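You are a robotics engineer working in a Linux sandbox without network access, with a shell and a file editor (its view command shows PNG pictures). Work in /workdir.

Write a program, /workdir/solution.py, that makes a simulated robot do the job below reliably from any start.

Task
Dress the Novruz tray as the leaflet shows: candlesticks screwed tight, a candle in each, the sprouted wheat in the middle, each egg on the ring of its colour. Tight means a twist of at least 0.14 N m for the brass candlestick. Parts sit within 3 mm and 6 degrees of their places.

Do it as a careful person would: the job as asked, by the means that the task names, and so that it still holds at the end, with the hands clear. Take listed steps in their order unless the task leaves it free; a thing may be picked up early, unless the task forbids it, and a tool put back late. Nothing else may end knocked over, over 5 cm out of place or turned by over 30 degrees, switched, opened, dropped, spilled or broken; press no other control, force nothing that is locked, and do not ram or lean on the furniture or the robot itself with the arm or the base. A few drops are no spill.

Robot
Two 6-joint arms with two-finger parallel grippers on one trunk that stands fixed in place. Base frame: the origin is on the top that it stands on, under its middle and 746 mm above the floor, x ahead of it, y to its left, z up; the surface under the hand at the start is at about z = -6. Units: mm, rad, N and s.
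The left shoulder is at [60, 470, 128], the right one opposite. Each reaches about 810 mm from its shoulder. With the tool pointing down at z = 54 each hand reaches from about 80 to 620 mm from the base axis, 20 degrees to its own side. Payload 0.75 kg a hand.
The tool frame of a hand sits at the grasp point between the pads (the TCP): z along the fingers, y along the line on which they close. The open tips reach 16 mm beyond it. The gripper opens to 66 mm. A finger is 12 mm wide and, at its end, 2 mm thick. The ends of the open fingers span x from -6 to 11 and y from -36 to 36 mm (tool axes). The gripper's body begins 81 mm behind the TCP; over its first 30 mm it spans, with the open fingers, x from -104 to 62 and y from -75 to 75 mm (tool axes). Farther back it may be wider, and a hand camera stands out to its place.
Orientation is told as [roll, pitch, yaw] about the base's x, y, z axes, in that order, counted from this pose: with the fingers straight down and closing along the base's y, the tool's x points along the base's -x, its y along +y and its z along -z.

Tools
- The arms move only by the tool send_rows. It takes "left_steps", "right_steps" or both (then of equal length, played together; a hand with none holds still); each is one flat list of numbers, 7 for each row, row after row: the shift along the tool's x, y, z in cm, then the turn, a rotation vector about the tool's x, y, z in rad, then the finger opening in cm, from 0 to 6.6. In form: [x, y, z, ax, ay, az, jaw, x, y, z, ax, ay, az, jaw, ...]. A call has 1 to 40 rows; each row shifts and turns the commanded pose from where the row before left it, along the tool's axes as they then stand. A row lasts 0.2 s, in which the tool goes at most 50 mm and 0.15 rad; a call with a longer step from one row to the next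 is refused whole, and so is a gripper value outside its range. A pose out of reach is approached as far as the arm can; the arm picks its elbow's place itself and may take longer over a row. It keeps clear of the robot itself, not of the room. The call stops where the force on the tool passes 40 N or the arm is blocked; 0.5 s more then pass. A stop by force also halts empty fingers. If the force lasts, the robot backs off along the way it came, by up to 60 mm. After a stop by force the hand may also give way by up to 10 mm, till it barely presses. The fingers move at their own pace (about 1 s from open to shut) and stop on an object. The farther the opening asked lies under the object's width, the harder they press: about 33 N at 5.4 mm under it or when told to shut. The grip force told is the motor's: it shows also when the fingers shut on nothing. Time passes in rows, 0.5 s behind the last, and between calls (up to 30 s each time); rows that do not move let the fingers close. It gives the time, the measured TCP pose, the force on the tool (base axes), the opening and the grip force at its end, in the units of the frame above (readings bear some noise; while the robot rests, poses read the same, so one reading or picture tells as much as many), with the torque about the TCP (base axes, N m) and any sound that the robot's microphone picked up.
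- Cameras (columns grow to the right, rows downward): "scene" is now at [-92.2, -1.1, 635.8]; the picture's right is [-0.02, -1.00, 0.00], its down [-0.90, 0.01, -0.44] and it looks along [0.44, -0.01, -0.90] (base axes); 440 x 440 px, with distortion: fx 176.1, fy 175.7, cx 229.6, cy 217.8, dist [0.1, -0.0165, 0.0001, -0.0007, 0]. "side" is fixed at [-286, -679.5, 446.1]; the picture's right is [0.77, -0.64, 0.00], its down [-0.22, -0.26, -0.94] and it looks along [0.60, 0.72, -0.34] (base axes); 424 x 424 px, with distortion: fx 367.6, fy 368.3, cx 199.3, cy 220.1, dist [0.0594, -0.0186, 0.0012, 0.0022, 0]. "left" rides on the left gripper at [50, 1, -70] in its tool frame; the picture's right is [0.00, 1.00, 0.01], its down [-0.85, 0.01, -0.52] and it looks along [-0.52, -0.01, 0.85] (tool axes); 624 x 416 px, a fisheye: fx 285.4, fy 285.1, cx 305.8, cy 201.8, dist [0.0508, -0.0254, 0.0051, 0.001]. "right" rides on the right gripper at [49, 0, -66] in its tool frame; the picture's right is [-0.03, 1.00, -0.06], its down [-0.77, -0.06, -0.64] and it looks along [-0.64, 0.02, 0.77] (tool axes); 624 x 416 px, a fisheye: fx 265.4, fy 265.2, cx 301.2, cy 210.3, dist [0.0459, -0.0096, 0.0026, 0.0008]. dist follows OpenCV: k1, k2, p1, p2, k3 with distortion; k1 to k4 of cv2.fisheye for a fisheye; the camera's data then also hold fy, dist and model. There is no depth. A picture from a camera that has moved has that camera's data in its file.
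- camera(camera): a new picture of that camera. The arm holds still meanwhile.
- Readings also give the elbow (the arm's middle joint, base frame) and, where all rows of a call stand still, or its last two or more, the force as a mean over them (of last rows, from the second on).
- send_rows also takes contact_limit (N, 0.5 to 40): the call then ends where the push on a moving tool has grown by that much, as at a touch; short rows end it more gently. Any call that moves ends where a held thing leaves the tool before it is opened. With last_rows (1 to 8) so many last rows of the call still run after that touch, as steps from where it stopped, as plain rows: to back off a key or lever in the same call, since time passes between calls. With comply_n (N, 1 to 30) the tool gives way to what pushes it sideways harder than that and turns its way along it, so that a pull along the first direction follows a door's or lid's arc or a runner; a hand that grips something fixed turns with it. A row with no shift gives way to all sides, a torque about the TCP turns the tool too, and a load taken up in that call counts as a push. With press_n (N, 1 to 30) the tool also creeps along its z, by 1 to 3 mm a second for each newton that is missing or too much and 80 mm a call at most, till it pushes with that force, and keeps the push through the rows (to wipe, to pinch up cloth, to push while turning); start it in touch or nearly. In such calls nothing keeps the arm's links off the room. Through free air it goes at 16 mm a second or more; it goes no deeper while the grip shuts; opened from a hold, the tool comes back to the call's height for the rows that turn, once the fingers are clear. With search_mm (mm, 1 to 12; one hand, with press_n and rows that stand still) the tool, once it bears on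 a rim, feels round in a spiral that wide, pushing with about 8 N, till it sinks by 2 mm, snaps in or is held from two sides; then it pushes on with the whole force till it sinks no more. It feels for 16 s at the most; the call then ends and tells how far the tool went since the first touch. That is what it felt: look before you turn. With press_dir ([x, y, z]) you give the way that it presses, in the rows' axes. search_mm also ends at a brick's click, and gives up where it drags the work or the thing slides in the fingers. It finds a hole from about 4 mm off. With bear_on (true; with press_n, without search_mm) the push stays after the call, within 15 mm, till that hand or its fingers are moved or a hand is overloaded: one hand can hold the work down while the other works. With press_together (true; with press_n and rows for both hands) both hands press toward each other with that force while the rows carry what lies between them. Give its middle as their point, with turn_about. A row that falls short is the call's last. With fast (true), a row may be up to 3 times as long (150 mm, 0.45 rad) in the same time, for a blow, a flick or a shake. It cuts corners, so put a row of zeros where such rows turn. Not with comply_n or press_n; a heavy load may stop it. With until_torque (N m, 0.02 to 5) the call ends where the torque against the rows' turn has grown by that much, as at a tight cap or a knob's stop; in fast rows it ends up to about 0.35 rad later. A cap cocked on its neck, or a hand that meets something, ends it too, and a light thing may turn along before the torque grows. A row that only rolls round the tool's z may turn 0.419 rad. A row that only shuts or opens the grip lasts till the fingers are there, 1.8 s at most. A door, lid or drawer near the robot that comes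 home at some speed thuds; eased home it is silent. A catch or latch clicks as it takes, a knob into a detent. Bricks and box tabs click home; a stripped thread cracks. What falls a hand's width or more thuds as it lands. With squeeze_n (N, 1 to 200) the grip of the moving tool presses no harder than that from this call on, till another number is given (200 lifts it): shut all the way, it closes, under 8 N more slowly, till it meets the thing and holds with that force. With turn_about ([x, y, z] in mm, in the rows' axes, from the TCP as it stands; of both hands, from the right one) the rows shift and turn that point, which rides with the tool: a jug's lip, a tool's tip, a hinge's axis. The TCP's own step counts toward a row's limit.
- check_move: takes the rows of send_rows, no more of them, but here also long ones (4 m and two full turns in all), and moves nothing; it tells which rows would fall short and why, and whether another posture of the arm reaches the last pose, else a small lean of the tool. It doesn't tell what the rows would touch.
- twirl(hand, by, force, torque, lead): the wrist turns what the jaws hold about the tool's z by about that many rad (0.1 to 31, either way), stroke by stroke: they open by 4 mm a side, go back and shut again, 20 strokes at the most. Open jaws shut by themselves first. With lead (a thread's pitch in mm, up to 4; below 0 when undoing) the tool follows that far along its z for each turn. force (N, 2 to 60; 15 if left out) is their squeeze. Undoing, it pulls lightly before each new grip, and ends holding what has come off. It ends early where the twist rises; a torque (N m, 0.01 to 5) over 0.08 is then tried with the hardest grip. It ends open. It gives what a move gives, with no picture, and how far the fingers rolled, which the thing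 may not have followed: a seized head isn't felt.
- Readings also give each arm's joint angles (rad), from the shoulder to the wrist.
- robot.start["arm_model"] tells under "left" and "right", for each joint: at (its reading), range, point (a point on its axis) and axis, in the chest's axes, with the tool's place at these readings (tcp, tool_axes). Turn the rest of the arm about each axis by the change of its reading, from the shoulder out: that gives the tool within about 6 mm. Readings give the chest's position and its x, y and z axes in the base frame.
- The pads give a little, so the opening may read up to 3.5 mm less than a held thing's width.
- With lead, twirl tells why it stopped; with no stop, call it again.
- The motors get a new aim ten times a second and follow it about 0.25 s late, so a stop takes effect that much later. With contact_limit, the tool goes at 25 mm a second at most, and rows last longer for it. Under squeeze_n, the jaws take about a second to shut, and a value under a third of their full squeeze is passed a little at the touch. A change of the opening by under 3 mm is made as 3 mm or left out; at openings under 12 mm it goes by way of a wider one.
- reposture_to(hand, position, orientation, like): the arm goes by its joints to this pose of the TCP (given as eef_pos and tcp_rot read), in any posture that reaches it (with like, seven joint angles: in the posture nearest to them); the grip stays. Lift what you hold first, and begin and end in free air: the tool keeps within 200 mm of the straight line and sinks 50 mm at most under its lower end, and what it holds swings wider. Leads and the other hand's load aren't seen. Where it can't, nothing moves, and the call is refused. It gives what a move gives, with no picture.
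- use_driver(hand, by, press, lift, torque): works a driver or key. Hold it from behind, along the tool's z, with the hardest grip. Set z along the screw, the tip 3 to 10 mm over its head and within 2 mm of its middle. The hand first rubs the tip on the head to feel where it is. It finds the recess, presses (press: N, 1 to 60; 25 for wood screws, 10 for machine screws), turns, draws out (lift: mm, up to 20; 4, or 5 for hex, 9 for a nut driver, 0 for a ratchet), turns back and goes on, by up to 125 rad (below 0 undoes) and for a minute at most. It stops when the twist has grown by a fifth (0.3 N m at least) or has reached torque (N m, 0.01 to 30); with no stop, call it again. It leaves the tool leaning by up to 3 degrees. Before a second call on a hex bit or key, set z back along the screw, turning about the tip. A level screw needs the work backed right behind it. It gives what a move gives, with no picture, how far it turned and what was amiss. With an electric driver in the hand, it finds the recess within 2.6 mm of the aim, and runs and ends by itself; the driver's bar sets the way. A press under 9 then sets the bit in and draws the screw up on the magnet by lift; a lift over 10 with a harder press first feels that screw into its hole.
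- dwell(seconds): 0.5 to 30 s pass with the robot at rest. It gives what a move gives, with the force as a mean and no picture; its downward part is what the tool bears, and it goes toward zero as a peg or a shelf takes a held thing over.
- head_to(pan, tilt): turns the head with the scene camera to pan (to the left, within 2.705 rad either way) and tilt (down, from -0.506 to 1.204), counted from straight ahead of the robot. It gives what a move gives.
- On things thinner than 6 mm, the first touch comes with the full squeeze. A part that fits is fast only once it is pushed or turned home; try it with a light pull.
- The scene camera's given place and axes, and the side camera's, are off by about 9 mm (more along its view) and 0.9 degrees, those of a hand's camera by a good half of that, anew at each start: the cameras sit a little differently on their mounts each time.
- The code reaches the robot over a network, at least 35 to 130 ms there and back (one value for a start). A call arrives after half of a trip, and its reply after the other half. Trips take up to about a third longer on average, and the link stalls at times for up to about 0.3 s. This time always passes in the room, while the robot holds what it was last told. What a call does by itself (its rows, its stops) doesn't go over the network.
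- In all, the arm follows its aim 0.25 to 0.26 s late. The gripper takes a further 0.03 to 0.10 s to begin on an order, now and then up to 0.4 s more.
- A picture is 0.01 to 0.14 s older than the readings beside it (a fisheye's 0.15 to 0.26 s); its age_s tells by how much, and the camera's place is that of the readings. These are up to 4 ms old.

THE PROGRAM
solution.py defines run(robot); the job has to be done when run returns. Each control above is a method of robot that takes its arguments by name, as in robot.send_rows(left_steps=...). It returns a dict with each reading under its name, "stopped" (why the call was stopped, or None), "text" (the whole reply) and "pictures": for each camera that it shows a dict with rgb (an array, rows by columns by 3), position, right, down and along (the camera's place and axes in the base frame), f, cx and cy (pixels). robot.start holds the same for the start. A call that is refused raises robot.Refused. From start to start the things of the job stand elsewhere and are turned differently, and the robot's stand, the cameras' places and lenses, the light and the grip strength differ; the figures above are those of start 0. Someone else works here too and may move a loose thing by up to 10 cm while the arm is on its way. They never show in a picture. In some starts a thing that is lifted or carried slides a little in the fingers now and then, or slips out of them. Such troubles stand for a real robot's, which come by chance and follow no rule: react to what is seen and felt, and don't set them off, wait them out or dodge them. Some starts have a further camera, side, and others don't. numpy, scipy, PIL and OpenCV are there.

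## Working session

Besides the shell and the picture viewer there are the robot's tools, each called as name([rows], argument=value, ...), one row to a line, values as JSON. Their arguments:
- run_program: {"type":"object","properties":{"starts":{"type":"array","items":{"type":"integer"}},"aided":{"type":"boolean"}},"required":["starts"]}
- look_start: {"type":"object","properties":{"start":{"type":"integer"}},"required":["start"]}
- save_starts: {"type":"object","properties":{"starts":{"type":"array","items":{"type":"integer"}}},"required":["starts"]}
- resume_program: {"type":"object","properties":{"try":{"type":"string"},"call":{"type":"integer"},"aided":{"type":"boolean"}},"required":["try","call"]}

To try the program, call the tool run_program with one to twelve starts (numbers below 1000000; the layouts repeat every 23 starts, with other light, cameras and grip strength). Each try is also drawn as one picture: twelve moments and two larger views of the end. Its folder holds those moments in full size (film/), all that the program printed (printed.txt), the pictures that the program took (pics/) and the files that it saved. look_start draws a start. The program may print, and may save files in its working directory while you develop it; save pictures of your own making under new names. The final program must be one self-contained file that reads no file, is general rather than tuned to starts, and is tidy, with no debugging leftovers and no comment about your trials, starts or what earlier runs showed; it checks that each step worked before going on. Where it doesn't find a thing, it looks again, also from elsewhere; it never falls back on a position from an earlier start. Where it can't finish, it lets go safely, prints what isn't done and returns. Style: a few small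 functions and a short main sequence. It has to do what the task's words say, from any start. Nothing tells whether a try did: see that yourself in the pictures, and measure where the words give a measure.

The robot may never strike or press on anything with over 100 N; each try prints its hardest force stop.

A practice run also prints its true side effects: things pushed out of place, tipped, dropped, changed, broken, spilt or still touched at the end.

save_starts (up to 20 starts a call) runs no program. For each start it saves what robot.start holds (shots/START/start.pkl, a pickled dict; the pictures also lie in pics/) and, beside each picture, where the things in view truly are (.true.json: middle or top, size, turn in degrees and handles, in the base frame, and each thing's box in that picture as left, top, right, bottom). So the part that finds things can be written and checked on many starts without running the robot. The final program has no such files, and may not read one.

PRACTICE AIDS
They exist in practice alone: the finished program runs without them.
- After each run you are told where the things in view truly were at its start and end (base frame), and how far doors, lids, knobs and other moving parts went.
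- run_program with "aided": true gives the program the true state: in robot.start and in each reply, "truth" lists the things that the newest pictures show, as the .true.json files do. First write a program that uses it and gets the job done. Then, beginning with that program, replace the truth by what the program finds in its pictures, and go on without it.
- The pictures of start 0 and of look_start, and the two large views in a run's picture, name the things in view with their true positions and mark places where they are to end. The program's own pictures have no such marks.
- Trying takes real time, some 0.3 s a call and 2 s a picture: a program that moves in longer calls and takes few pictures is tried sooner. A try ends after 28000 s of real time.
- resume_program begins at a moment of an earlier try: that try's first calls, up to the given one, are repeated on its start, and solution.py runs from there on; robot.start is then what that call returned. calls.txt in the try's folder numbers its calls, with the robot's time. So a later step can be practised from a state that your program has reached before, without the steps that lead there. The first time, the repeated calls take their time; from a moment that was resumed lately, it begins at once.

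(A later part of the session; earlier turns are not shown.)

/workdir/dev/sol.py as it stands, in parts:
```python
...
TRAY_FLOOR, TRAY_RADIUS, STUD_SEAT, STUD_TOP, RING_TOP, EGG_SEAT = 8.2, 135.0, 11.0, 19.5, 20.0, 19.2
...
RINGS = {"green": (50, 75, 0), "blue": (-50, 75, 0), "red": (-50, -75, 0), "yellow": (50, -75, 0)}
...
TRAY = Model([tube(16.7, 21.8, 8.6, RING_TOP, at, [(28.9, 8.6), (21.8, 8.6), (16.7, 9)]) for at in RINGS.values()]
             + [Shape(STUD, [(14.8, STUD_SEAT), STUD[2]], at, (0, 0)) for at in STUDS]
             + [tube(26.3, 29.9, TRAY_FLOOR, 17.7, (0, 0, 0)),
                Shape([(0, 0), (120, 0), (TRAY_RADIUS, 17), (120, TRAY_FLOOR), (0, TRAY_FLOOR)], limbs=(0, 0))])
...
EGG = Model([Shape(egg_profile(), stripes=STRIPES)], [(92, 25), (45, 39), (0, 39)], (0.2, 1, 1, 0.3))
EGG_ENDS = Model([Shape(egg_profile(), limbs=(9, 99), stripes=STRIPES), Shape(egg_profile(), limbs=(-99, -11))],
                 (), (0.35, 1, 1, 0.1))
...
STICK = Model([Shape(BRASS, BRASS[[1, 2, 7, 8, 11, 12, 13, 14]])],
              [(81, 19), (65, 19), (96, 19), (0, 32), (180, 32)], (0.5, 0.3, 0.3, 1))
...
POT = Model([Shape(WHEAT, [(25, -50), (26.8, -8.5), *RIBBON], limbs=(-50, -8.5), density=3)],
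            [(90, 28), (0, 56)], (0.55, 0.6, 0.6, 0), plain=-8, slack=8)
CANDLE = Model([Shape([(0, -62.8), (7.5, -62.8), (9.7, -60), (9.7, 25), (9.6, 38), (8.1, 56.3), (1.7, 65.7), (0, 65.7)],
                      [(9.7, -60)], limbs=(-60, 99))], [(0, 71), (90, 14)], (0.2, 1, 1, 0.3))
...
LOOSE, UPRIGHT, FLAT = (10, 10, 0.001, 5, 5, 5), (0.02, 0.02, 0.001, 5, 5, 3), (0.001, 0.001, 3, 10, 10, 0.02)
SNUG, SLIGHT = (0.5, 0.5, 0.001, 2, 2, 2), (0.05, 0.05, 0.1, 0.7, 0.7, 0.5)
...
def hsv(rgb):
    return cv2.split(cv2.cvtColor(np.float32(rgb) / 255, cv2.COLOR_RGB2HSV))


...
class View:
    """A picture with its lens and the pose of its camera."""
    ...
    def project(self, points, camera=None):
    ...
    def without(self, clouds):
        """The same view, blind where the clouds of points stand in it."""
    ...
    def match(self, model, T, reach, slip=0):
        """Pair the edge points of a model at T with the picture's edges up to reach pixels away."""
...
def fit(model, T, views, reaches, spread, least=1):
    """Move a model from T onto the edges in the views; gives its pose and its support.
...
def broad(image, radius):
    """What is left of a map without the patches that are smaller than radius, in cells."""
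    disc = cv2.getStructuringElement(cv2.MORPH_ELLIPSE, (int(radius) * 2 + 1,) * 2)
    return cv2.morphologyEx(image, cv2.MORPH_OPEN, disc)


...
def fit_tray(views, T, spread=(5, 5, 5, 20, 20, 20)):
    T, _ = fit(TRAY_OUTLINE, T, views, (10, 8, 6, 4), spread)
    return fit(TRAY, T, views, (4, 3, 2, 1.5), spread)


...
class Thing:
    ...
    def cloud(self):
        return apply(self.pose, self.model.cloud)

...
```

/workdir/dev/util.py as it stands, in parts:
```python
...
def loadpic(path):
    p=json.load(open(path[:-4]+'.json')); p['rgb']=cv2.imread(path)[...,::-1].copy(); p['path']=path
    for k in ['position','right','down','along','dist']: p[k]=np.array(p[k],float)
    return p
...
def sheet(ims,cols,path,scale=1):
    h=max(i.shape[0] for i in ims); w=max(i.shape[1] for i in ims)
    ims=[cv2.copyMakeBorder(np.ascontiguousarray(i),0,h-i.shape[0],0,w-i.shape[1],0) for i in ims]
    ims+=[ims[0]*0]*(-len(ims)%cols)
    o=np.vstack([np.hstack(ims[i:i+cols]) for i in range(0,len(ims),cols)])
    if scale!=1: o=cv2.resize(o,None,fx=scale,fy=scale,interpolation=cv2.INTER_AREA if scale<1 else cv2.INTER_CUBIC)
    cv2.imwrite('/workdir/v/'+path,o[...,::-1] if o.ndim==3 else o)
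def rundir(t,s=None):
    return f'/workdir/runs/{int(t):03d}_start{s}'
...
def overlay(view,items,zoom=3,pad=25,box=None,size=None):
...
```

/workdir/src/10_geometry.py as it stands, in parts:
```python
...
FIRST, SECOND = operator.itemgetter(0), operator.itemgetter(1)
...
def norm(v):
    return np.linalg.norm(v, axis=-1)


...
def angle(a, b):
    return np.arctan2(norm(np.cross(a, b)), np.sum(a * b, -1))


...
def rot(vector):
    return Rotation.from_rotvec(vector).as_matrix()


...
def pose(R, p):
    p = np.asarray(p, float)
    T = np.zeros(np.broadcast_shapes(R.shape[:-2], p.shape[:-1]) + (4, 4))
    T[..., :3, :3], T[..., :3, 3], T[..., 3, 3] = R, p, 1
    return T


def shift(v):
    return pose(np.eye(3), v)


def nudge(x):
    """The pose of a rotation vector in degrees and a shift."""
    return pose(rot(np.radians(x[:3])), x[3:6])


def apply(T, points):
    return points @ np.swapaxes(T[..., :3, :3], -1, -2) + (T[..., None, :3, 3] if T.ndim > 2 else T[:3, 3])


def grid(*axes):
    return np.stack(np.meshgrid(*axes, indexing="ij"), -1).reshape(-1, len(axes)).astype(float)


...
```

```bash
cd /workdir; cmp solution.py runs/026_start95/solution.py && echo same; ls runs/026_start95; ls runs/026_start95/pics | wc -l; ls runs/026_start95/pics | tail -6; ls runs/026_start95/film; tail -5 runs/026_start95/calls.txt | cut -c1-250; grep until_torque runs/026_start95/calls.txt | cut -c1-250 | head; cat runs/026_start95/pics/$(ls runs/026_start95/pics | grep json | tail -1) | head -c 900
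```

```text
same
calls.txt
film
film.png
pics
printed.txt
solution.py
430
732_left.json
732_left.png
734_left.json
734_left.png
736_left.json
736_left.png
00_0s.png
01_38s.png
02_69s.png
03_139s.png
04_203s.png
05_292s.png
06_426s.png
07_593s.png
08_817s.png
09_955s.png
10_1122s.png
11_1311s.png
678 1302.6 s send_rows
679 1302.7 s camera
680 1306.2 s send_rows
681 1306.4 s camera
682 1311.0 s send_rows
{"position": [30.0, 128.6, 270.8], "right": [0.5644, 0.8098, -0.1605], "down": [0.4637, -0.1501, 0.8732], "along": [0.683, -0.5672, -0.4602], "f": 275.7, "cx": 309.0, "cy": 217.2, "fy": 275.4, "dist": [0.0245, -0.0135, -0.0003, 0.0006], "model": "fisheye", "age_s": 0.176}
```

View /workdir/runs/026_start106/film.png

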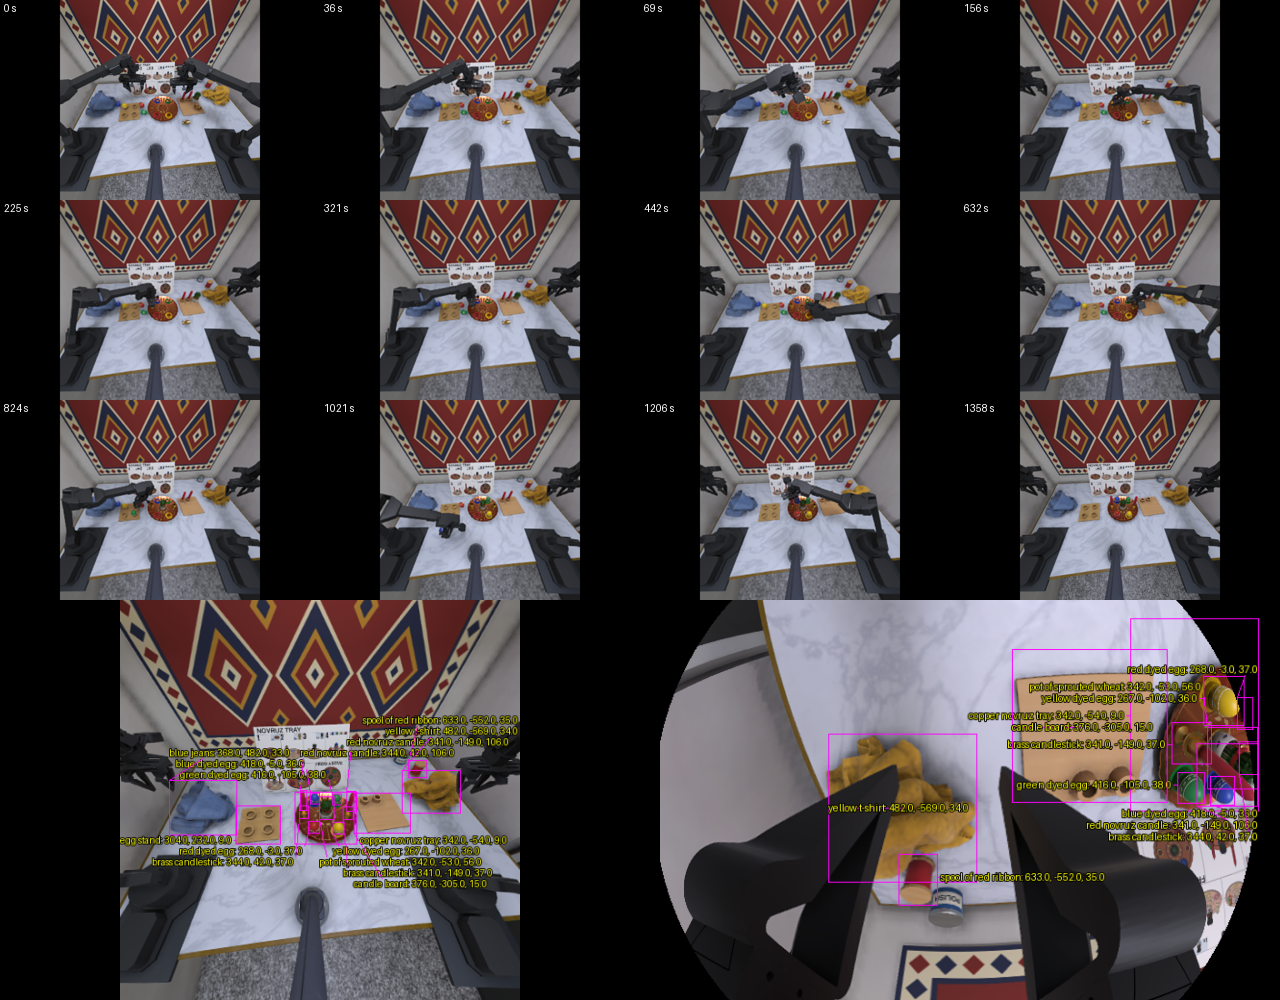

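```bash
cd /workdir/dev; cat > ends.txt <<'EOF'
26 95 241 30 9 179 | 187 -49 39 292 -52 39 190 111 39 297 108 39 | 139 32 113 344 27 113 | 241 30 60 | 344 27 39 139 32 39
26 97 243 13 1 2 | 294 95 31 187 92 32 298 -66 31 191 -68 31 | 140 11 106 345 16 106 | 243 14 53 | 140 11 32 346 16 32
26 99 290 85 7 -86 | 363 42 34 358 136 34 222 33 35 216 127 35 | 295 -6 100 284 175 100 | 290 84 53 | 295 -6 34 284 175 34
26 92 317 -15 4 -92 | 393 -71 35 398 34 34 236 -64 34 241 41 34 | 321 86 107 312 -115 107 | 317 -14 54 | 312 -115 34 321 85 34
26 106 342 -54 9 -91 | 416 -105 38 418 -5 36 267 -102 36 268 -3 37 | 344 42 106 341 -149 106 | 342 -53 56 | 341 -149 37 344 42 37
EOF
cat > judge.py <<'EOF'
"judge.py RUN: offsets from the told end places; leans against the tray from the last pictures"
import sys; from util import *; from final import *
np.set_printoptions(precision=1,suppress=True,linewidth=220)
ims=[]
for l in open('ends.txt'):
    n=[float(x) for x in l.replace('|','').split()]
    if n[0]!=int(sys.argv[1]): continue
    s=int(n[1]); c=np.array(n[2:5]); P=np.reshape(n[6:],(-1,3)); sc=norm(P[7]-P[8])/192
    d=P[7]-P[8]; yaw=np.degrees(np.arctan2(d[1],d[0])); yaw=n[5]+np.clip((yaw-n[5]+90)%180-90,-.5,.5)
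    T=pose(sc*rot(Z*np.radians(yaw)),c-10*sc*Z); Q=apply(inv(T),P)
    want=[RINGS[k]+(RING_TOP+EGG_SEAT)*Z for k in('green','blue','yellow','red')]+[[96*np.sign(q[0]),0,STUD_SEAT+96.6] for q in Q[4:6]]+[[0,0,TRAY_FLOOR+50]]+[[96*np.sign(q[0]),0,STUD_SEAT+27.5] for q in Q[7:]]
    off=(Q-want)*sc; M=[EGG]*4+[CANDLE]*2+[POT]+[STICK]*2
    print(s,'scale %.3f'%sc,'off',norm(off),'dz',off[:,2])
    res=[[] for _ in M]; best={}
    for f in sorted(glob.glob(rundir(n[0],s)+'/pics/*.png'),key=lambda p:int(os.path.basename(p).split('_')[0]))[-18:]:
        if 'scene' in f or 'side' in f: continue
        v=View(loadpic(f)); v.clear=np.minimum(v.clear,cv2.distanceTransform(np.uint8(broad(np.uint8((hsv(v.rgb)[1]<.3)&(hsv(v.rgb)[2]<.33)),4)==0),cv2.DIST_L2,3))
        def trial(w):
            G=v.pose@nudge([*w,0,0,0,0])@inv(v.pose)@T
            return fit_tray([v.without(apply(G@shift(q),m.cloud[::5]) for q,m in zip(Q,M))],G,(3,3,3,10,10,10))
        G,sup=max(map(trial,grid([-4,-2,0,2,4],[-4,-2,0,2,4])),key=SECOND)
        bare=v.without(apply(G@shift(q),m.cloud[::5]) for q,m in zip(Q,M)); G,sup=fit(TRAY,G,[bare],(4,3,2,1.5),(3,3,3,10,10,10))
        if sup<.55 or bare.match(TRAY,G,2).shown<150: continue
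        e=apply(inv(G),v.pose[:3,3])
        for k,(q,m) in enumerate(zip(Q[:7],M)):
            if norm(q-e)>270: continue
            u=v.without(apply(G@shift(p),o.cloud[::5]) for p,o in zip(Q,M) if norm(p-e)<norm(q-e))
            mm=EGG_ENDS if m is EGG else m; E,su=fit(mm,fit(mm,G@shift(q),[u],(6,4),SNUG)[0],[u],(5,4,3,2,2),LOOSE); ma=u.match(mm,E,2)
            if su>.55 and ma.shown>(.75 if m is EGG else .5)*ma.total:
                res[k].append((inv(G)@E)[:3,2]); w=su/norm(q-e)
                if m is EGG and w>best.get(k,(0,))[0]:
                    im=overlay(v,[],size=200,pad=14,box=v.project(apply(E,m.cloud))); cv2.putText(im,str(s),(2,12),0,.45,(255,255,255)); best[k]=(w,im)
    print('   lean',[('%.1f(%d)'%(np.degrees(angle(np.median(r,0),Z)),len(r)) if r else '-') for r in res[:7]])
    ims+=[best[k][1] if k in best else np.zeros((9,9,3),np.uint8) for k in range(4)]
sheet(ims,8,'a.png')
EOF
time python3 judge.py 26
```

```text
95 scale 1.068 off [1.8 1.4 1.3 1.6 0.7 0.7 0.5 0.8 0.8] dz [-1.2 -1.2 -1.2 -1.2 -0.2 -0.2 -0.5 -0.4 -0.4]
   lean ['2.9(4)', '2.1(2)', '0.5(5)', '1.8(6)', '0.7(5)', '1.3(4)', '0.9(9)']
97 scale 1.073 off [1.4 0.4 1.5 1.7 0.7 1.1 1.  0.8 0.5] dz [-1.3 -0.3 -1.3 -1.3  0.3  0.3  0.3  0.4  0.4]
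   lean ['0.7(5)', '0.2(6)', '-', '1.6(2)', '0.3(3)', '1.9(5)', '0.1(7)']
99 scale 0.944 off [0.8 0.8 0.7 1.  1.1 1.1 1.1 0.7 0.7] dz [-0.6 -0.6  0.4  0.4  0.8  0.8  0.5  0.1  0.1]
   lean ['0.4(7)', '0.5(7)', '3.3(1)', '1.9(2)', '0.8(3)', '1.0(6)', '0.3(9)']
92 scale 1.043 off [0.8 0.8 0.8 0.7 1.6 1.4 1.  0.7 0.5] dz [ 0.6 -0.4 -0.4 -0.4  1.2  1.2 -0.3  0.3  0.3]
   lean ['0.7(1)', '1.0(1)', '0.1(5)', '2.5(3)', '2.3(2)', '1.6(7)', '1.5(7)']
106 scale 0.995 off [0.2 2.2 2.2 1.1 0.7 0.7 1.4 0.8 0.8] dz [-0.1 -2.1 -2.1 -1.1 -0.1 -0.1 -1.  -0.4 -0.4]
   lean ['3.0(2)', '0.7(1)', '0.1(6)', '2.1(8)', '1.6(5)', '2.6(8)', '0.6(9)']
real	1m12.027s
user	1m12.030s
sys	0m0.248s
```

View /workdir/v/a.png

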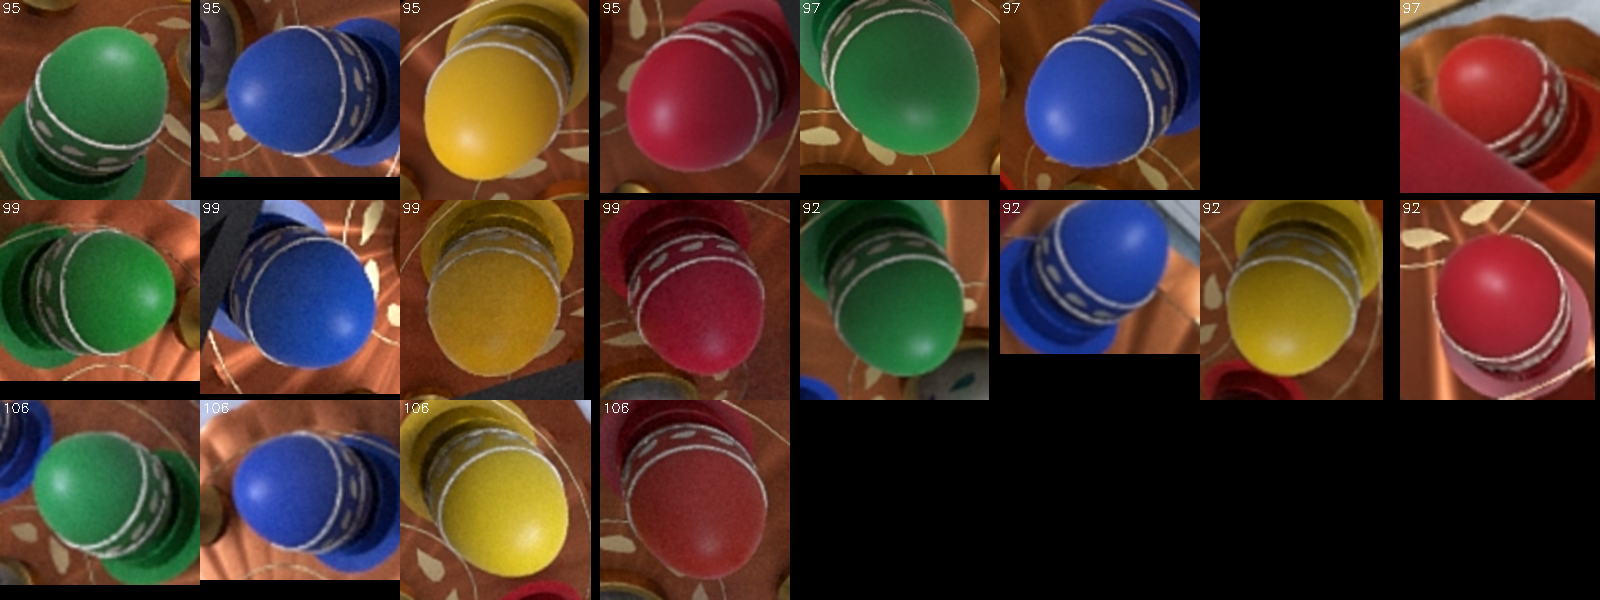

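```bash
cd /workdir/dev; grep -H "RESULT.*egg" ../runs/02[124]_*/dbg.txt | python3 -c "
import sys,re,numpy as np
R=[]
for l in sys.stdin:
    m=re.search(r'runs/(\S+)/dbg.txt:\[(\d+).*RESULT (\w+) egg \[(.*?)\] (\S+) <true (\S+) (\S+) (\S+) tilt (\d+)',l)
    if m: R.append((float(m[8]),float(m[4].split()[2]),int(m[9]),m[1],m[2],m[3]))
print(np.percentile([r[0] for r in R],[0,5,25,50,75,95,100]))
for r in sorted(R)[-16:]: print(r)
"
```

```text
[-1.6 -1.3 -1.1 -0.4 -0.2  0.3  0.7]
(0.2, 1.2, 3, '021_start21', '623', 'red')
(0.2, 1.6, 1, '021_start21', '614', 'yellow')
(0.2, 1.8, 1, '021_start21', '348', 'yellow')
(0.2, 2.3, 1, '021_start21', '529', 'blue')
(0.2, 2.3, 1, '021_start21', '629', 'blue')
(0.3, 0.3, 4, '021_start17', '616', 'red')
(0.3, 0.4, 1, '021_start14', '892', 'red')
(0.3, 0.7, 1, '021_start14', '764', 'red')
(0.3, 0.9, 1, '021_start14', '882', 'yellow')
(0.3, 1.2, 1, '021_start14', '669', 'yellow')
(0.3, 1.2, 4, '021_start17', '711', 'red')
(0.3, 1.6, 1, '021_start17', '702', 'yellow')
(0.3, 1.7, 1, '021_start17', '545', 'yellow')
(0.4, 0.6, 1, '022_start68', '401', 'green')
(0.4, 1.5, 1, '022_start68', '744', 'green')
(0.7, 1.0, 5, '022_start54', '350', 'yellow')
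```

run_program(starts=[93,94,96,98,100,104,112])

```text
start 93: the program ran to its end; ended at 1134 s after 643 calls; force stops 0; side effects: none; picture: runs/027_start93/film.png
truly, at the start (base frame, mm): copper novruz tray middle [274.0, 70.0, 8.0], turned -92.0 degrees; green dyed egg middle [295.0, 336.0, 27.0], turned 40.0 degrees; blue dyed egg middle [196.0, 287.0, 19.0], turned 90.0 degrees; yellow dyed egg middle [377.0, 413.0, 18.0], turned 50.0 degrees; red dyed egg middle [379.0, 187.0, 19.0], turned 137.0 degrees; red novruz candle middle [410.0, -169.0, 66.0], turned -66.0 degrees; red novruz candle middle [416.0, -226.0, 66.0], turned -6.0 degrees; pot of sprouted wheat middle [439.0, -271.0, 54.0], turned 107.0 degrees; brass candlestick middle [306.0, -120.0, 17.0], turned 123.0 degrees; brass candlestick middle [371.0, -223.0, 26.0], turned -6.0 degrees; candle board middle [358.0, -227.0, 15.0], turned -84.0 degrees; egg stand middle [291.0, 321.0, 8.0], turned -80.0 degrees; leaflet middle [589.0, 27.0, 131.0], turned -88.0 degrees; blue jeans middle [345.0, 580.0, 33.0], its own corners (two of the hem, then the upper outer ends) [[508.0, 651.0, 22.0], [361.0, 683.0, 24.0], [254.0, 672.0, 1.0], [317.0, 580.0, 5.0]], the middle of its top edge [258.0, 588.0, 0.0], 24% lying open; yellow t-shirt middle [452.0, -472.0, 34.0], its own corners (two of the hem, then the upper outer ends) [[448.0, -391.0, 0.0], [474.0, -465.0, 0.0], [355.0, -498.0, -1.0], [518.0, -405.0, 1.0]], the middle of its top edge [408.0, -568.0, 0.0], 17% lying open
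truly, at the end (base frame, mm): copper novruz tray middle [274.0, 70.0, 8.0], turned -92.0 degrees; green dyed egg middle [344.0, 20.0, 36.0], turned 153.0 degrees; blue dyed egg middle [347.0, 116.0, 35.0], turned 28.0 degrees; yellow dyed egg middle [201.0, 24.0, 36.0], turned 103.0 degrees; red dyed egg middle [203.0, 120.0, 36.0], turned -47.0 degrees; red novruz candle middle [271.0, -22.0, 102.0], turned -37.0 degrees; red novruz candle middle [277.0, 162.0, 102.0], turned -19.0 degrees; pot of sprouted wheat middle [274.0, 70.0, 54.0], turned 115.0 degrees; brass candlestick middle [271.0, -22.0, 35.0], turned 14.0 degrees; brass candlestick middle [277.0, 162.0, 35.0], turned 68.0 degrees; blue jeans middle [345.0, 580.0, 33.0], its own corners (two of the hem, then the upper outer ends) [[508.0, 651.0, 22.0], [361.0, 683.0, 24.0], [254.0, 672.0, 1.0], [317.0, 580.0, 5.0]], the middle of its top edge [258.0, 588.0, 0.0], 24% lying open; yellow t-shirt middle [452.0, -472.0, 34.0], its own corners (two of the hem, then the upper outer ends) [[448.0, -391.0, 0.0], [474.0, -465.0, 0.0], [355.0, -498.0, -1.0], [518.0, -405.0, 1.0]], the middle of its top edge [408.0, -568.0, 0.0], 17% lying open; egg stand middle [290.0, 321.0, 8.0], turned -80.0 degrees; candle board middle [355.0, -229.0, 15.0], turned -84.0 degrees; spool of red ribbon middle [644.0, -503.0, 34.0], turned -38.0 degrees
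The tray is dressed.

start 94: the program ran to its end; ended at 1356 s after 757 calls; force stops 0; side effects: none; picture: runs/027_start94/film.png
truly, at the start (base frame, mm): copper novruz tray middle [295.0, -30.0, 6.0], turned 109.0 degrees; green dyed egg middle [160.0, 297.0, 17.0], turned -135.0 degrees; blue dyed egg middle [390.0, 250.0, 17.0], turned -68.0 degrees; yellow dyed egg middle [316.0, 369.0, 17.0], turned 95.0 degrees; red dyed egg middle [352.0, 111.0, 17.0], turned -39.0 degrees; red novruz candle middle [385.0, -207.0, 65.0], turned -108.0 degrees; red novruz candle middle [390.0, -265.0, 65.0], turned 77.0 degrees; pot of sprouted wheat middle [308.0, -288.0, 53.0], turned -5.0 degrees; brass candlestick middle [320.0, -202.0, 24.0], turned 32.0 degrees; brass candlestick middle [286.0, -398.0, 16.0], turned -18.0 degrees; candle board middle [331.0, -265.0, 13.0], turned -85.0 degrees; egg stand middle [286.0, 254.0, 6.0], turned -86.0 degrees; leaflet middle [554.0, 36.0, 129.0], turned -85.0 degrees; blue jeans middle [358.0, 514.0, 31.0], its own corners (two of the hem, then the upper outer ends) [[523.0, 581.0, 20.0], [376.0, 616.0, 22.0], [270.0, 608.0, -1.0], [330.0, 515.0, 3.0]], the middle of its top edge [271.0, 524.0, -2.0], 24% lying open
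truly, at the end (base frame, mm): copper novruz tray middle [295.0, -30.0, 6.0], turned 109.0 degrees; green dyed egg middle [210.0, -9.0, 33.0], turned -101.0 degrees; blue dyed egg middle [242.0, -100.0, 33.0], turned -161.0 degrees; yellow dyed egg middle [347.0, 39.0, 33.0], turned -41.0 degrees; red dyed egg middle [380.0, -52.0, 33.0], turned -101.0 degrees; red novruz candle middle [264.0, 57.0, 101.0], turned -33.0 degrees; red novruz candle middle [326.0, -118.0, 101.0], turned 96.0 degrees; pot of sprouted wheat middle [295.0, -30.0, 53.0], turned 35.0 degrees; brass candlestick middle [326.0, -118.0, 34.0], turned -146.0 degrees; brass candlestick middle [264.0, 57.0, 34.0], turned -42.0 degrees; blue jeans middle [359.0, 513.0, 27.0], its own corners (two of the hem, then the upper outer ends) [[523.0, 583.0, 12.0], [377.0, 616.0, 21.0], [270.0, 607.0, -1.0], [330.0, 515.0, 3.0]], the middle of its top edge [271.0, 524.0, -2.0], 24% lying open; yellow t-shirt middle [438.0, -541.0, 32.0], its own corners (two of the hem, then the upper outer ends) [[437.0, -460.0, -2.0], [461.0, -534.0, -2.0], [341.0, -564.0, -3.0], [507.0, -475.0, -1.0]], the middle of its top edge [392.0, -636.0, -2.0], 17% lying open; candle board middle [329.0, -266.0, 13.0], turned -86.0 degrees; egg stand middle [286.0, 255.0, 6.0], turned -86.0 degrees; tin of metal polish middle [693.0, -467.0, 26.0], turned -75.0 degrees
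Setback with the candlestick: stopped in row 5 (right hand): the held thing left the tool; the commanded pose is now the measured one.
The tray is dressed.

start 96: the program ran to its end; ended at 1595 s after 964 calls; force stops 0; side effects: none; picture: runs/027_start96/film.png
truly, at the start (base frame, mm): copper novruz tray middle [227.0, 12.0, 8.0], turned 163.0 degrees; green dyed egg middle [238.0, 382.0, 18.0], turned 157.0 degrees; blue dyed egg middle [373.0, 336.0, 35.0], turned -174.0 degrees; yellow dyed egg middle [298.0, 260.0, 35.0], turned 12.0 degrees; red dyed egg middle [359.0, 224.0, 27.0], turned 154.0 degrees; red novruz candle middle [321.0, -192.0, 65.0], turned 106.0 degrees; red novruz candle middle [313.0, -248.0, 65.0], turned -34.0 degrees; pot of sprouted wheat middle [61.0, -254.0, 23.0], turned 67.0 degrees; brass candlestick middle [234.0, -314.0, 25.0], turned 161.0 degrees; brass candlestick middle [333.0, -349.0, 17.0], turned 26.0 degrees; egg stand middle [336.0, 298.0, 8.0], turned -90.0 degrees; candle board middle [257.0, -234.0, 14.0], turned -99.0 degrees; leaflet middle [516.0, -78.0, 131.0], turned -89.0 degrees; blue jeans middle [419.0, 547.0, 33.0], its own corners (two of the hem, then the upper outer ends) [[593.0, 583.0, 22.0], [455.0, 645.0, 24.0], [349.0, 655.0, 1.0], [392.0, 553.0, 5.0]], the middle of its top edge [336.0, 572.0, 0.0], 24% lying open; yellow t-shirt middle [311.0, -505.0, 34.0], its own corners (two of the hem, then the upper outer ends) [[324.0, -425.0, 0.0], [335.0, -503.0, 0.0], [212.0, -511.0, -1.0], [390.0, -453.0, 1.0]], the middle of its top edge [249.0, -591.0, 0.0], 17% lying open
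truly, at the end (base frame, mm): copper novruz tray middle [228.0, 11.0, 8.0], turned 163.0 degrees; green dyed egg middle [162.0, -42.0, 34.0], turned -137.0 degrees; blue dyed egg middle [252.0, -70.0, 34.0], turned -107.0 degrees; yellow dyed egg middle [203.0, 93.0, 35.0], turned -1.0 degrees; red dyed egg middle [294.0, 65.0, 35.0], turned -105.0 degrees; red novruz candle middle [141.0, 38.0, 100.0], turned -109.0 degrees; red novruz candle middle [314.0, -15.0, 100.0], turned -51.0 degrees; pot of sprouted wheat middle [228.0, 12.0, 53.0], turned 142.0 degrees; brass candlestick middle [141.0, 38.0, 35.0], turned 132.0 degrees; brass candlestick middle [314.0, -15.0, 35.0], turned 12.0 degrees; yellow t-shirt middle [311.0, -505.0, 34.0], its own corners (two of the hem, then the upper outer ends) [[324.0, -425.0, 0.0], [335.0, -503.0, 0.0], [212.0, -511.0, -1.0], [390.0, -453.0, 1.0]], the middle of its top edge [249.0, -591.0, 0.0], 17% lying open; blue jeans middle [419.0, 547.0, 33.0], its own corners (two of the hem, then the upper outer ends) [[593.0, 583.0, 22.0], [455.0, 645.0, 24.0], [349.0, 655.0, 1.0], [392.0, 553.0, 5.0]], the middle of its top edge [336.0, 572.0, 0.0], 24% lying open; egg stand middle [334.0, 297.0, 8.0], turned -90.0 degrees; spool of red ribbon middle [540.0, -559.0, 35.0], turned -73.0 degrees; candle board middle [255.0, -236.0, 14.0], turned -99.0 degrees; tin of metal polish middle [578.0, -461.0, 31.0], turned -136.0 degrees
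Setback with the candlestick: it is not held as meant.
Setback with the red egg: it does not go into its seat.
The tray is dressed.

start 98: the program ran to its end; ended at 1306 s after 694 calls; force stops 0; side effects: none; picture: runs/027_start98/film.png
truly, at the start (base frame, mm): copper novruz tray middle [299.0, -15.0, 11.0], turned 95.0 degrees; green dyed egg middle [142.0, 345.0, 22.0], turned 159.0 degrees; blue dyed egg middle [349.0, 151.0, 22.0], turned 171.0 degrees; yellow dyed egg middle [216.0, 396.0, 22.0], turned 161.0 degrees; red dyed egg middle [435.0, 291.0, 22.0], turned -164.0 degrees; red novruz candle middle [397.0, -239.0, 76.0], turned -36.0 degrees; red novruz candle middle [393.0, -303.0, 76.0], turned -90.0 degrees; pot of sprouted wheat middle [280.0, -255.0, 62.0], turned 14.0 degrees; brass candlestick middle [239.0, -330.0, 30.0], turned -49.0 degrees; brass candlestick middle [423.0, -355.0, 30.0], turned 81.0 degrees; yellow t-shirt middle [447.0, -521.0, 35.0], its own corners (two of the hem, then the upper outer ends) [[443.0, -441.0, 2.0], [470.0, -514.0, 1.0], [351.0, -548.0, 1.0], [514.0, -454.0, 3.0]], the middle of its top edge [404.0, -618.0, 2.0], 17% lying open; egg stand middle [274.0, 275.0, 11.0], turned -73.0 degrees; candle board middle [329.0, -294.0, 18.0], turned -94.0 degrees; tin of metal polish middle [650.0, -400.0, 28.0], turned -98.0 degrees; leaflet middle [578.0, -40.0, 133.0], turned -83.0 degrees; spool of red ribbon middle [701.0, -526.0, 36.0], turned -80.0 degrees
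truly, at the end (base frame, mm): copper novruz tray middle [299.0, -15.0, 11.0], turned 95.0 degrees; green dyed egg middle [215.0, 32.0, 42.0], turned -101.0 degrees; blue dyed egg middle [223.0, -75.0, 42.0], turned 61.0 degrees; yellow dyed egg middle [375.0, 45.0, 41.0], turned -56.0 degrees; red dyed egg middle [384.0, -62.0, 42.0], turned 139.0 degrees; red novruz candle middle [291.0, 88.0, 116.0], turned 78.0 degrees; red novruz candle middle [308.0, -118.0, 116.0], turned -59.0 degrees; pot of sprouted wheat middle [299.0, -15.0, 62.0], turned 88.0 degrees; brass candlestick middle [308.0, -118.0, 42.0], turned -124.0 degrees; brass candlestick middle [291.0, 88.0, 42.0], turned -165.0 degrees; blue jeans middle [333.0, 530.0, 34.0], its own corners (two of the hem, then the upper outer ends) [[495.0, 602.0, 24.0], [348.0, 633.0, 26.0], [242.0, 621.0, 2.0], [305.0, 530.0, 6.0]], the middle of its top edge [246.0, 537.0, 1.0], 24% lying open; yellow t-shirt middle [447.0, -521.0, 35.0], its own corners (two of the hem, then the upper outer ends) [[443.0, -441.0, 2.0], [470.0, -514.0, 1.0], [351.0, -548.0, 1.0], [514.0, -454.0, 3.0]], the middle of its top edge [404.0, -618.0, 2.0], 17% lying open; candle board middle [328.0, -294.0, 18.0], turned -94.0 degrees; egg stand middle [274.0, 275.0, 11.0], turned -73.0 degrees; tin of metal polish middle [650.0, -400.0, 28.0], turned -98.0 degrees
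Setback with the candlestick: stopped in row 5 (right hand): the held thing left the tool; the commanded pose is now the measured one.
The tray is dressed.

start 100: the program ran to its end; ended at 1079 s after 583 calls; force stops 0; side effects: none; picture: runs/027_start100/film.png
truly, at the start (base frame, mm): copper novruz tray middle [236.0, -16.0, 6.0], turned -83.0 degrees; green dyed egg middle [185.0, 316.0, 26.0], turned -154.0 degrees; blue dyed egg middle [163.0, 145.0, 17.0], turned -143.0 degrees; yellow dyed egg middle [243.0, 237.0, 26.0], turned -38.0 degrees; red dyed egg middle [380.0, 244.0, 17.0], turned 33.0 degrees; red novruz candle middle [348.0, -244.0, 67.0], turned -74.0 degrees; red novruz candle middle [342.0, -303.0, 67.0], turned 155.0 degrees; pot of sprouted wheat middle [287.0, -379.0, 54.0], turned -100.0 degrees; brass candlestick middle [291.0, -332.0, 24.0], turned -76.0 degrees; brass candlestick middle [376.0, -146.0, 16.0], turned -152.0 degrees; leaflet middle [512.0, 84.0, 129.0], turned -84.0 degrees; candle board middle [283.0, -292.0, 13.0], turned -96.0 degrees; egg stand middle [231.0, 255.0, 6.0], turned -66.0 degrees; tin of metal polish middle [583.0, -445.0, 26.0], turned -82.0 degrees; yellow t-shirt middle [397.0, -556.0, 32.0], its own corners (two of the hem, then the upper outer ends) [[394.0, -476.0, -2.0], [419.0, -549.0, -2.0], [300.0, -581.0, -3.0], [464.0, -489.0, -1.0]], the middle of its top edge [352.0, -652.0, -2.0], 17% lying open
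truly, at the end (base frame, mm): copper novruz tray middle [236.0, -16.0, 6.0], turned -83.0 degrees; green dyed egg middle [316.0, -56.0, 36.0], turned 55.0 degrees; blue dyed egg middle [304.0, 44.0, 35.0], turned 14.0 degrees; yellow dyed egg middle [167.0, -75.0, 36.0], turned 141.0 degrees; red dyed egg middle [155.0, 24.0, 35.0], turned -28.0 degrees; red novruz candle middle [248.0, -111.0, 105.0], turned -47.0 degrees; red novruz candle middle [223.0, 80.0, 105.0], turned 163.0 degrees; pot of sprouted wheat middle [235.0, -16.0, 54.0], turned -37.0 degrees; brass candlestick middle [223.0, 80.0, 35.0], turned 83.0 degrees; brass candlestick middle [248.0, -111.0, 35.0], turned 8.0 degrees; blue jeans middle [297.0, 497.0, 31.0], its own corners (two of the hem, then the upper outer ends) [[461.0, 566.0, 20.0], [314.0, 599.0, 22.0], [207.0, 589.0, -1.0], [270.0, 497.0, 3.0]], the middle of its top edge [210.0, 505.0, -2.0], 24% lying open; yellow t-shirt middle [397.0, -556.0, 32.0], its own corners (two of the hem, then the upper outer ends) [[394.0, -476.0, -2.0], [419.0, -549.0, -2.0], [300.0, -581.0, -3.0], [464.0, -489.0, -1.0]], the middle of its top edge [352.0, -652.0, -2.0], 17% lying open; candle board middle [279.0, -294.0, 13.0], turned -97.0 degrees; egg stand middle [231.0, 254.0, 6.0], turned -65.0 degrees; tin of metal polish middle [583.0, -445.0, 26.0], turned -82.0 degrees; spool of red ribbon middle [604.0, -614.0, 33.0], turned -125.0 degrees
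The tray is dressed.

start 104: the program ran to its end; ended at 1264 s after 679 calls; force stops 0; side effects: none; picture: runs/027_start104/film.png
truly, at the start (base frame, mm): copper novruz tray middle [237.0, 15.0, 4.0], turned 77.0 degrees; green dyed egg middle [184.0, 382.0, 16.0], turned 134.0 degrees; blue dyed egg middle [319.0, 216.0, 25.0], turned 142.0 degrees; yellow dyed egg middle [345.0, 295.0, 25.0], turned 125.0 degrees; red dyed egg middle [425.0, 139.0, 16.0], turned -36.0 degrees; red novruz candle middle [406.0, -211.0, 69.0], turned -70.0 degrees; red novruz candle middle [405.0, -275.0, 69.0], turned -50.0 degrees; pot of sprouted wheat middle [428.0, -340.0, 55.0], turned -97.0 degrees; brass candlestick middle [293.0, -197.0, 24.0], turned -110.0 degrees; brass candlestick middle [351.0, -283.0, 24.0], turned 93.0 degrees; candle board middle [341.0, -268.0, 12.0], turned -91.0 degrees; egg stand middle [316.0, 289.0, 4.0], turned -80.0 degrees; leaflet middle [562.0, -66.0, 126.0], turned -84.0 degrees; yellow t-shirt middle [422.0, -517.0, 29.0], its own corners (two of the hem, then the upper outer ends) [[424.0, -437.0, -5.0], [444.0, -512.0, -5.0], [324.0, -536.0, -6.0], [493.0, -455.0, -4.0]], the middle of its top edge [371.0, -610.0, -5.0], 17% lying open
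truly, at the end (base frame, mm): copper novruz tray middle [237.0, 15.0, 4.0], turned 77.0 degrees; green dyed egg middle [171.0, 85.0, 35.0], turned 20.0 degrees; blue dyed egg middle [147.0, -18.0, 34.0], turned 17.0 degrees; yellow dyed egg middle [327.0, 49.0, 34.0], turned 47.0 degrees; red dyed egg middle [302.0, -55.0, 34.0], turned -163.0 degrees; red novruz candle middle [260.0, 115.0, 109.0], turned 18.0 degrees; red novruz candle middle [213.0, -84.0, 109.0], turned -42.0 degrees; pot of sprouted wheat middle [236.0, 15.0, 55.0], turned -33.0 degrees; brass candlestick middle [213.0, -84.0, 35.0], turned 78.0 degrees; brass candlestick middle [260.0, 115.0, 35.0], turned 54.0 degrees; yellow t-shirt middle [422.0, -517.0, 29.0], its own corners (two of the hem, then the upper outer ends) [[424.0, -437.0, -5.0], [444.0, -512.0, -5.0], [324.0, -536.0, -6.0], [493.0, -455.0, -4.0]], the middle of its top edge [371.0, -610.0, -5.0], 17% lying open; blue jeans middle [393.0, 540.0, 28.0], its own corners (two of the hem, then the upper outer ends) [[561.0, 598.0, 17.0], [417.0, 641.0, 19.0], [310.0, 638.0, -4.0], [366.0, 542.0, 0.0]], the middle of its top edge [307.0, 554.0, -5.0], 24% lying open; egg stand middle [313.0, 289.0, 4.0], turned -81.0 degrees; candle board middle [339.0, -270.0, 12.0], turned -91.0 degrees; tin of metal polish middle [612.0, -432.0, 25.0], turned -54.0 degrees; spool of red ribbon middle [656.0, -585.0, 29.0], turned -106.0 degrees
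Setback with the green egg: left hand out of reach, approached as far as the arm can.
The tray is dressed.

start 112: the program ran to its end; ended at 1362 s after 760 calls; force stops 0; side effects: none; picture: runs/027_start112/film.png
truly, at the start (base frame, mm): copper novruz tray middle [343.0, -36.0, 5.0], turned -172.0 degrees; green dyed egg middle [199.0, 270.0, 16.0], turned -126.0 degrees; blue dyed egg middle [159.0, 198.0, 16.0], turned -137.0 degrees; yellow dyed egg middle [391.0, 305.0, 25.0], turned 11.0 degrees; red dyed egg middle [463.0, 207.0, 17.0], turned -25.0 degrees; red novruz candle middle [419.0, -231.0, 67.0], turned -120.0 degrees; red novruz candle middle [432.0, -291.0, 67.0], turned -124.0 degrees; pot of sprouted wheat middle [317.0, -409.0, 54.0], turned -2.0 degrees; brass candlestick middle [333.0, -314.0, 24.0], turned 144.0 degrees; brass candlestick middle [459.0, -358.0, 24.0], turned 74.0 degrees; candle board middle [371.0, -300.0, 12.0], turned -77.0 degrees; egg stand middle [313.0, 232.0, 5.0], turned -89.0 degrees; leaflet middle [600.0, -1.0, 127.0], turned -82.0 degrees; yellow t-shirt middle [489.0, -563.0, 30.0], its own corners (two of the hem, then the upper outer ends) [[485.0, -482.0, -4.0], [512.0, -556.0, -4.0], [393.0, -589.0, -4.0], [556.0, -495.0, -2.0]], the middle of its top edge [447.0, -659.0, -4.0], 17% lying open; blue jeans middle [374.0, 489.0, 29.0], its own corners (two of the hem, then the upper outer ends) [[537.0, 561.0, 19.0], [389.0, 592.0, 21.0], [283.0, 579.0, -3.0], [347.0, 489.0, 1.0]], the middle of its top edge [287.0, 496.0, -4.0], 24% lying open; tin of metal polish middle [709.0, -428.0, 26.0], turned -46.0 degrees
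truly, at the end (base frame, mm): copper novruz tray middle [342.0, -36.0, 5.0], turned -173.0 degrees; green dyed egg middle [301.0, -119.0, 34.0], turned 37.0 degrees; blue dyed egg middle [403.0, -106.0, 34.0], turned 157.0 degrees; yellow dyed egg middle [282.0, 33.0, 34.0], turned 62.0 degrees; red dyed egg middle [383.0, 46.0, 35.0], turned -98.0 degrees; red novruz candle middle [245.0, -48.0, 105.0], turned -70.0 degrees; red novruz candle middle [440.0, -24.0, 105.0], turned -148.0 degrees; pot of sprouted wheat middle [342.0, -36.0, 54.0], turned -15.0 degrees; brass candlestick middle [440.0, -24.0, 34.0], turned 62.0 degrees; brass candlestick middle [245.0, -49.0, 34.0], turned 12.0 degrees; blue jeans middle [374.0, 489.0, 29.0], its own corners (two of the hem, then the upper outer ends) [[537.0, 561.0, 19.0], [389.0, 592.0, 21.0], [283.0, 579.0, -3.0], [347.0, 489.0, 1.0]], the middle of its top edge [287.0, 496.0, -4.0], 24% lying open; yellow t-shirt middle [489.0, -563.0, 30.0], its own corners (two of the hem, then the upper outer ends) [[485.0, -482.0, -4.0], [512.0, -556.0, -4.0], [393.0, -589.0, -4.0], [556.0, -495.0, -2.0]], the middle of its top edge [447.0, -659.0, -4.0], 17% lying open; candle board middle [368.0, -300.0, 12.0], turned -77.0 degrees; egg stand middle [311.0, 231.0, 5.0], turned -89.0 degrees; spool of red ribbon middle [648.0, -540.0, 31.0], turned -69.0 degrees
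Setback with the sprouted wheat: stopped in row 5 (right hand): the held thing left the tool; the commanded pose is now the measured one.
The tray is dressed.
```

```bash
cd /workdir/dev; cmp ../solution.py ../runs/027_start93/solution.py && cmp ../solution.py ../runs/026_start95/solution.py && echo same; sed -i '/^27 /d' ends.txt; cat >> ends.txt <<'EOF'
27 93 274 70 8 -92 | 344 20 36 347 116 35 201 24 36 203 120 36 | 271 -22 102 277 162 102 | 274 70 54 | 271 -22 35 277 162 35
27 94 295 -30 6 109 | 210 -9 33 242 -100 33 347 39 33 380 -52 33 | 264 57 101 326 -118 101 | 295 -30 53 | 326 -118 34 264 57 34
27 96 228 11 8 163 | 162 -42 34 252 -70 34 203 93 35 294 65 35 | 141 38 100 314 -15 100 | 228 12 53 | 141 38 35 314 -15 35
27 98 299 -15 11 95 | 215 32 42 223 -75 42 375 45 41 384 -62 42 | 291 88 116 308 -118 116 | 299 -15 62 | 308 -118 42 291 88 42
27 100 236 -16 6 -83 | 316 -56 36 304 44 35 167 -75 36 155 24 35 | 248 -111 105 223 80 105 | 235 -16 54 | 223 80 35 248 -111 35
27 104 237 15 4 77 | 171 85 35 147 -18 34 327 49 34 302 -55 34 | 260 115 109 213 -84 109 | 236 15 55 | 213 -84 35 260 115 35
27 112 342 -36 5 -173 | 301 -119 34 403 -106 34 282 33 34 383 46 35 | 245 -48 105 440 -24 105 | 342 -36 54 | 440 -24 34 245 -49 34
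EOF
python3 judge.py 27; cat ../runs/02[67]_*/printed.txt | cut -c1-90 | sort | uniq -c; grep -nE "dbg|shot\(|checkpoint|truth|open\(|REC|pickle" ../solution.py; grep -n "#" ../solution.py | cut -c1-130
```

```text
same
93 scale 0.959 off [0.4 1.2 0.6 0.7 0.4 0.4 0.2 0.3 0.3] dz [ 0.  -1.   0.   0.   0.4  0.4 -0.2 -0.3 -0.3]
   lean ['1.7(2)', '0.6(2)', '1.0(3)', '2.5(3)', '0.3(5)', '-', '0.1(5)']
94 scale 0.967 off [1.4 1.5 1.5 1.5 0.8 0.8 0.4 0.7 0.7] dz [-1.2 -1.2 -1.2 -1.2  0.6  0.6  0.4  0.4  0.4]
   lean ['0.2(1)', '0.7(2)', '-', '-', '6.4(1)', '1.1(2)', '2.1(1)']
96 scale 0.942 off [1.7 1.6 1.  0.6 0.7 0.7 1.1 0.7 0.7] dz [-1.5 -1.5 -0.5 -0.5  0.   0.  -0.4  0.1  0.1]
   lean ['0.6(1)', '-', '-', '-', '1.3(1)', '1.6(2)', '1.2(1)']
98 scale 1.077 off [1.  0.5 1.5 0.4 0.5 0.5 0.9 0.6 0.6] dz [-0.4 -0.4 -1.4 -0.4 -0.1 -0.1 -0.9  0.3  0.3]
   lean ['0.5(3)', '0.6(6)', '2.3(5)', '0.9(8)', '3.4(8)', '0.2(2)', '0.6(7)']
100 scale 1.003 off [1.3 0.6 1.3 0.3 1.3 1.3 1.1 0.8 0.8] dz [ 0.7 -0.3  0.7 -0.3  1.1  1.1 -0.4  0.4  0.4]
   lean ['3.1(3)', '0.8(3)', '1.5(5)', '0.6(4)', '1.5(1)', '0.5(3)', '0.6(8)']
104 scale 1.065 off [0.5 1.2 1.2 1.2 1.3 1.3 1.1 1.  1. ] dz [-0.1 -1.1 -1.1 -1.1  1.1  1.1 -0.3  0.6  0.6]
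   lean ['2.7(1)', '0.4(4)', '3.4(1)', '0.8(5)', '3.0(1)', '0.5(4)', '1.5(2)']
112 scale 1.024 off [1.  1.1 1.2 0.7 0.7 0.7 0.4 0.7 0.7] dz [-0.9 -0.9 -0.9  0.1  0.1  0.1 -0.4 -0.2 -0.2]
   lean ['0.3(6)', '0.4(8)', '1.3(6)', '1.8(6)', '0.4(5)', '0.9(6)', '0.1(11)']
      1 Setback with the candlestick: it is not held as meant.
      1 Setback with the candlestick: stopped in row 12 (right hand): the held thing left the tool
      2 Setback with the candlestick: stopped in row 5 (right hand): the held thing left the tool;
      1 Setback with the green egg: left hand out of reach, approached as far as the arm can.
      1 Setback with the red egg: it does not go into its seat.
      2 Setback with the sprouted wheat: stopped in row 5 (right hand): the held thing left the to
      2 Setback with the sprouted wheat: stopped in row 8 (right hand): the held thing left the to
     12 The tray is dressed.
21:# ---------------------------------------------------------------- geometry
113:# ---------------------------------------------------------------- shapes
249:# ---------------------------------------------------------------- pictures
251:# Hue, its tolerance and the least saturation.
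254:# How far a fit may turn (degrees) and shift a model.
289:        self.clear = np.float32(inside - 1)  # how many pixels it is to the nearest blind spot
530:# ---------------------------------------------------------------- arms
533:GAZE = np.array([-0.55, 0, 0.835])  # from a hand's camera to its pads
536:# How far the joint zeros, the arm's stand and the camera's mount may be off.
745:# ---------------------------------------------------------------- moving clear of things
790:# Swerves of waist, upper arm and elbow in the middle of a route.
836:# ---------------------------------------------------------------- calibration
838:# Camera places: share of the way from shoulder to tray, offset forward, height, turn of the hand.
885:# ---------------------------------------------------------------- the table and what lies on it
912:MIDDLE, EXTENT = (270, 0), (370, 620)  # the part of the table within reach
913:UNSEEN = grid(np.arange(100, 520, 3), np.arange(-500, 500, 3), [135])  # what may stand there before it is looked at
1196:# ---------------------------------------------------------------- planning grasps and regrasps
1198:# Heights on the axis at which a thing is held, the height when the hand comes from its foot, its width there, how
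1199:# much wider the fingers open, the place on the pads, the squeeze, and how deep the thing goes into its seat.
1297:# ---------------------------------------------------------------- picking up and setting down
1543:# ---------------------------------------------------------------- the job
1546:# How far a thing may seem to be beside and above its place, and how far it may seem to lean.
```

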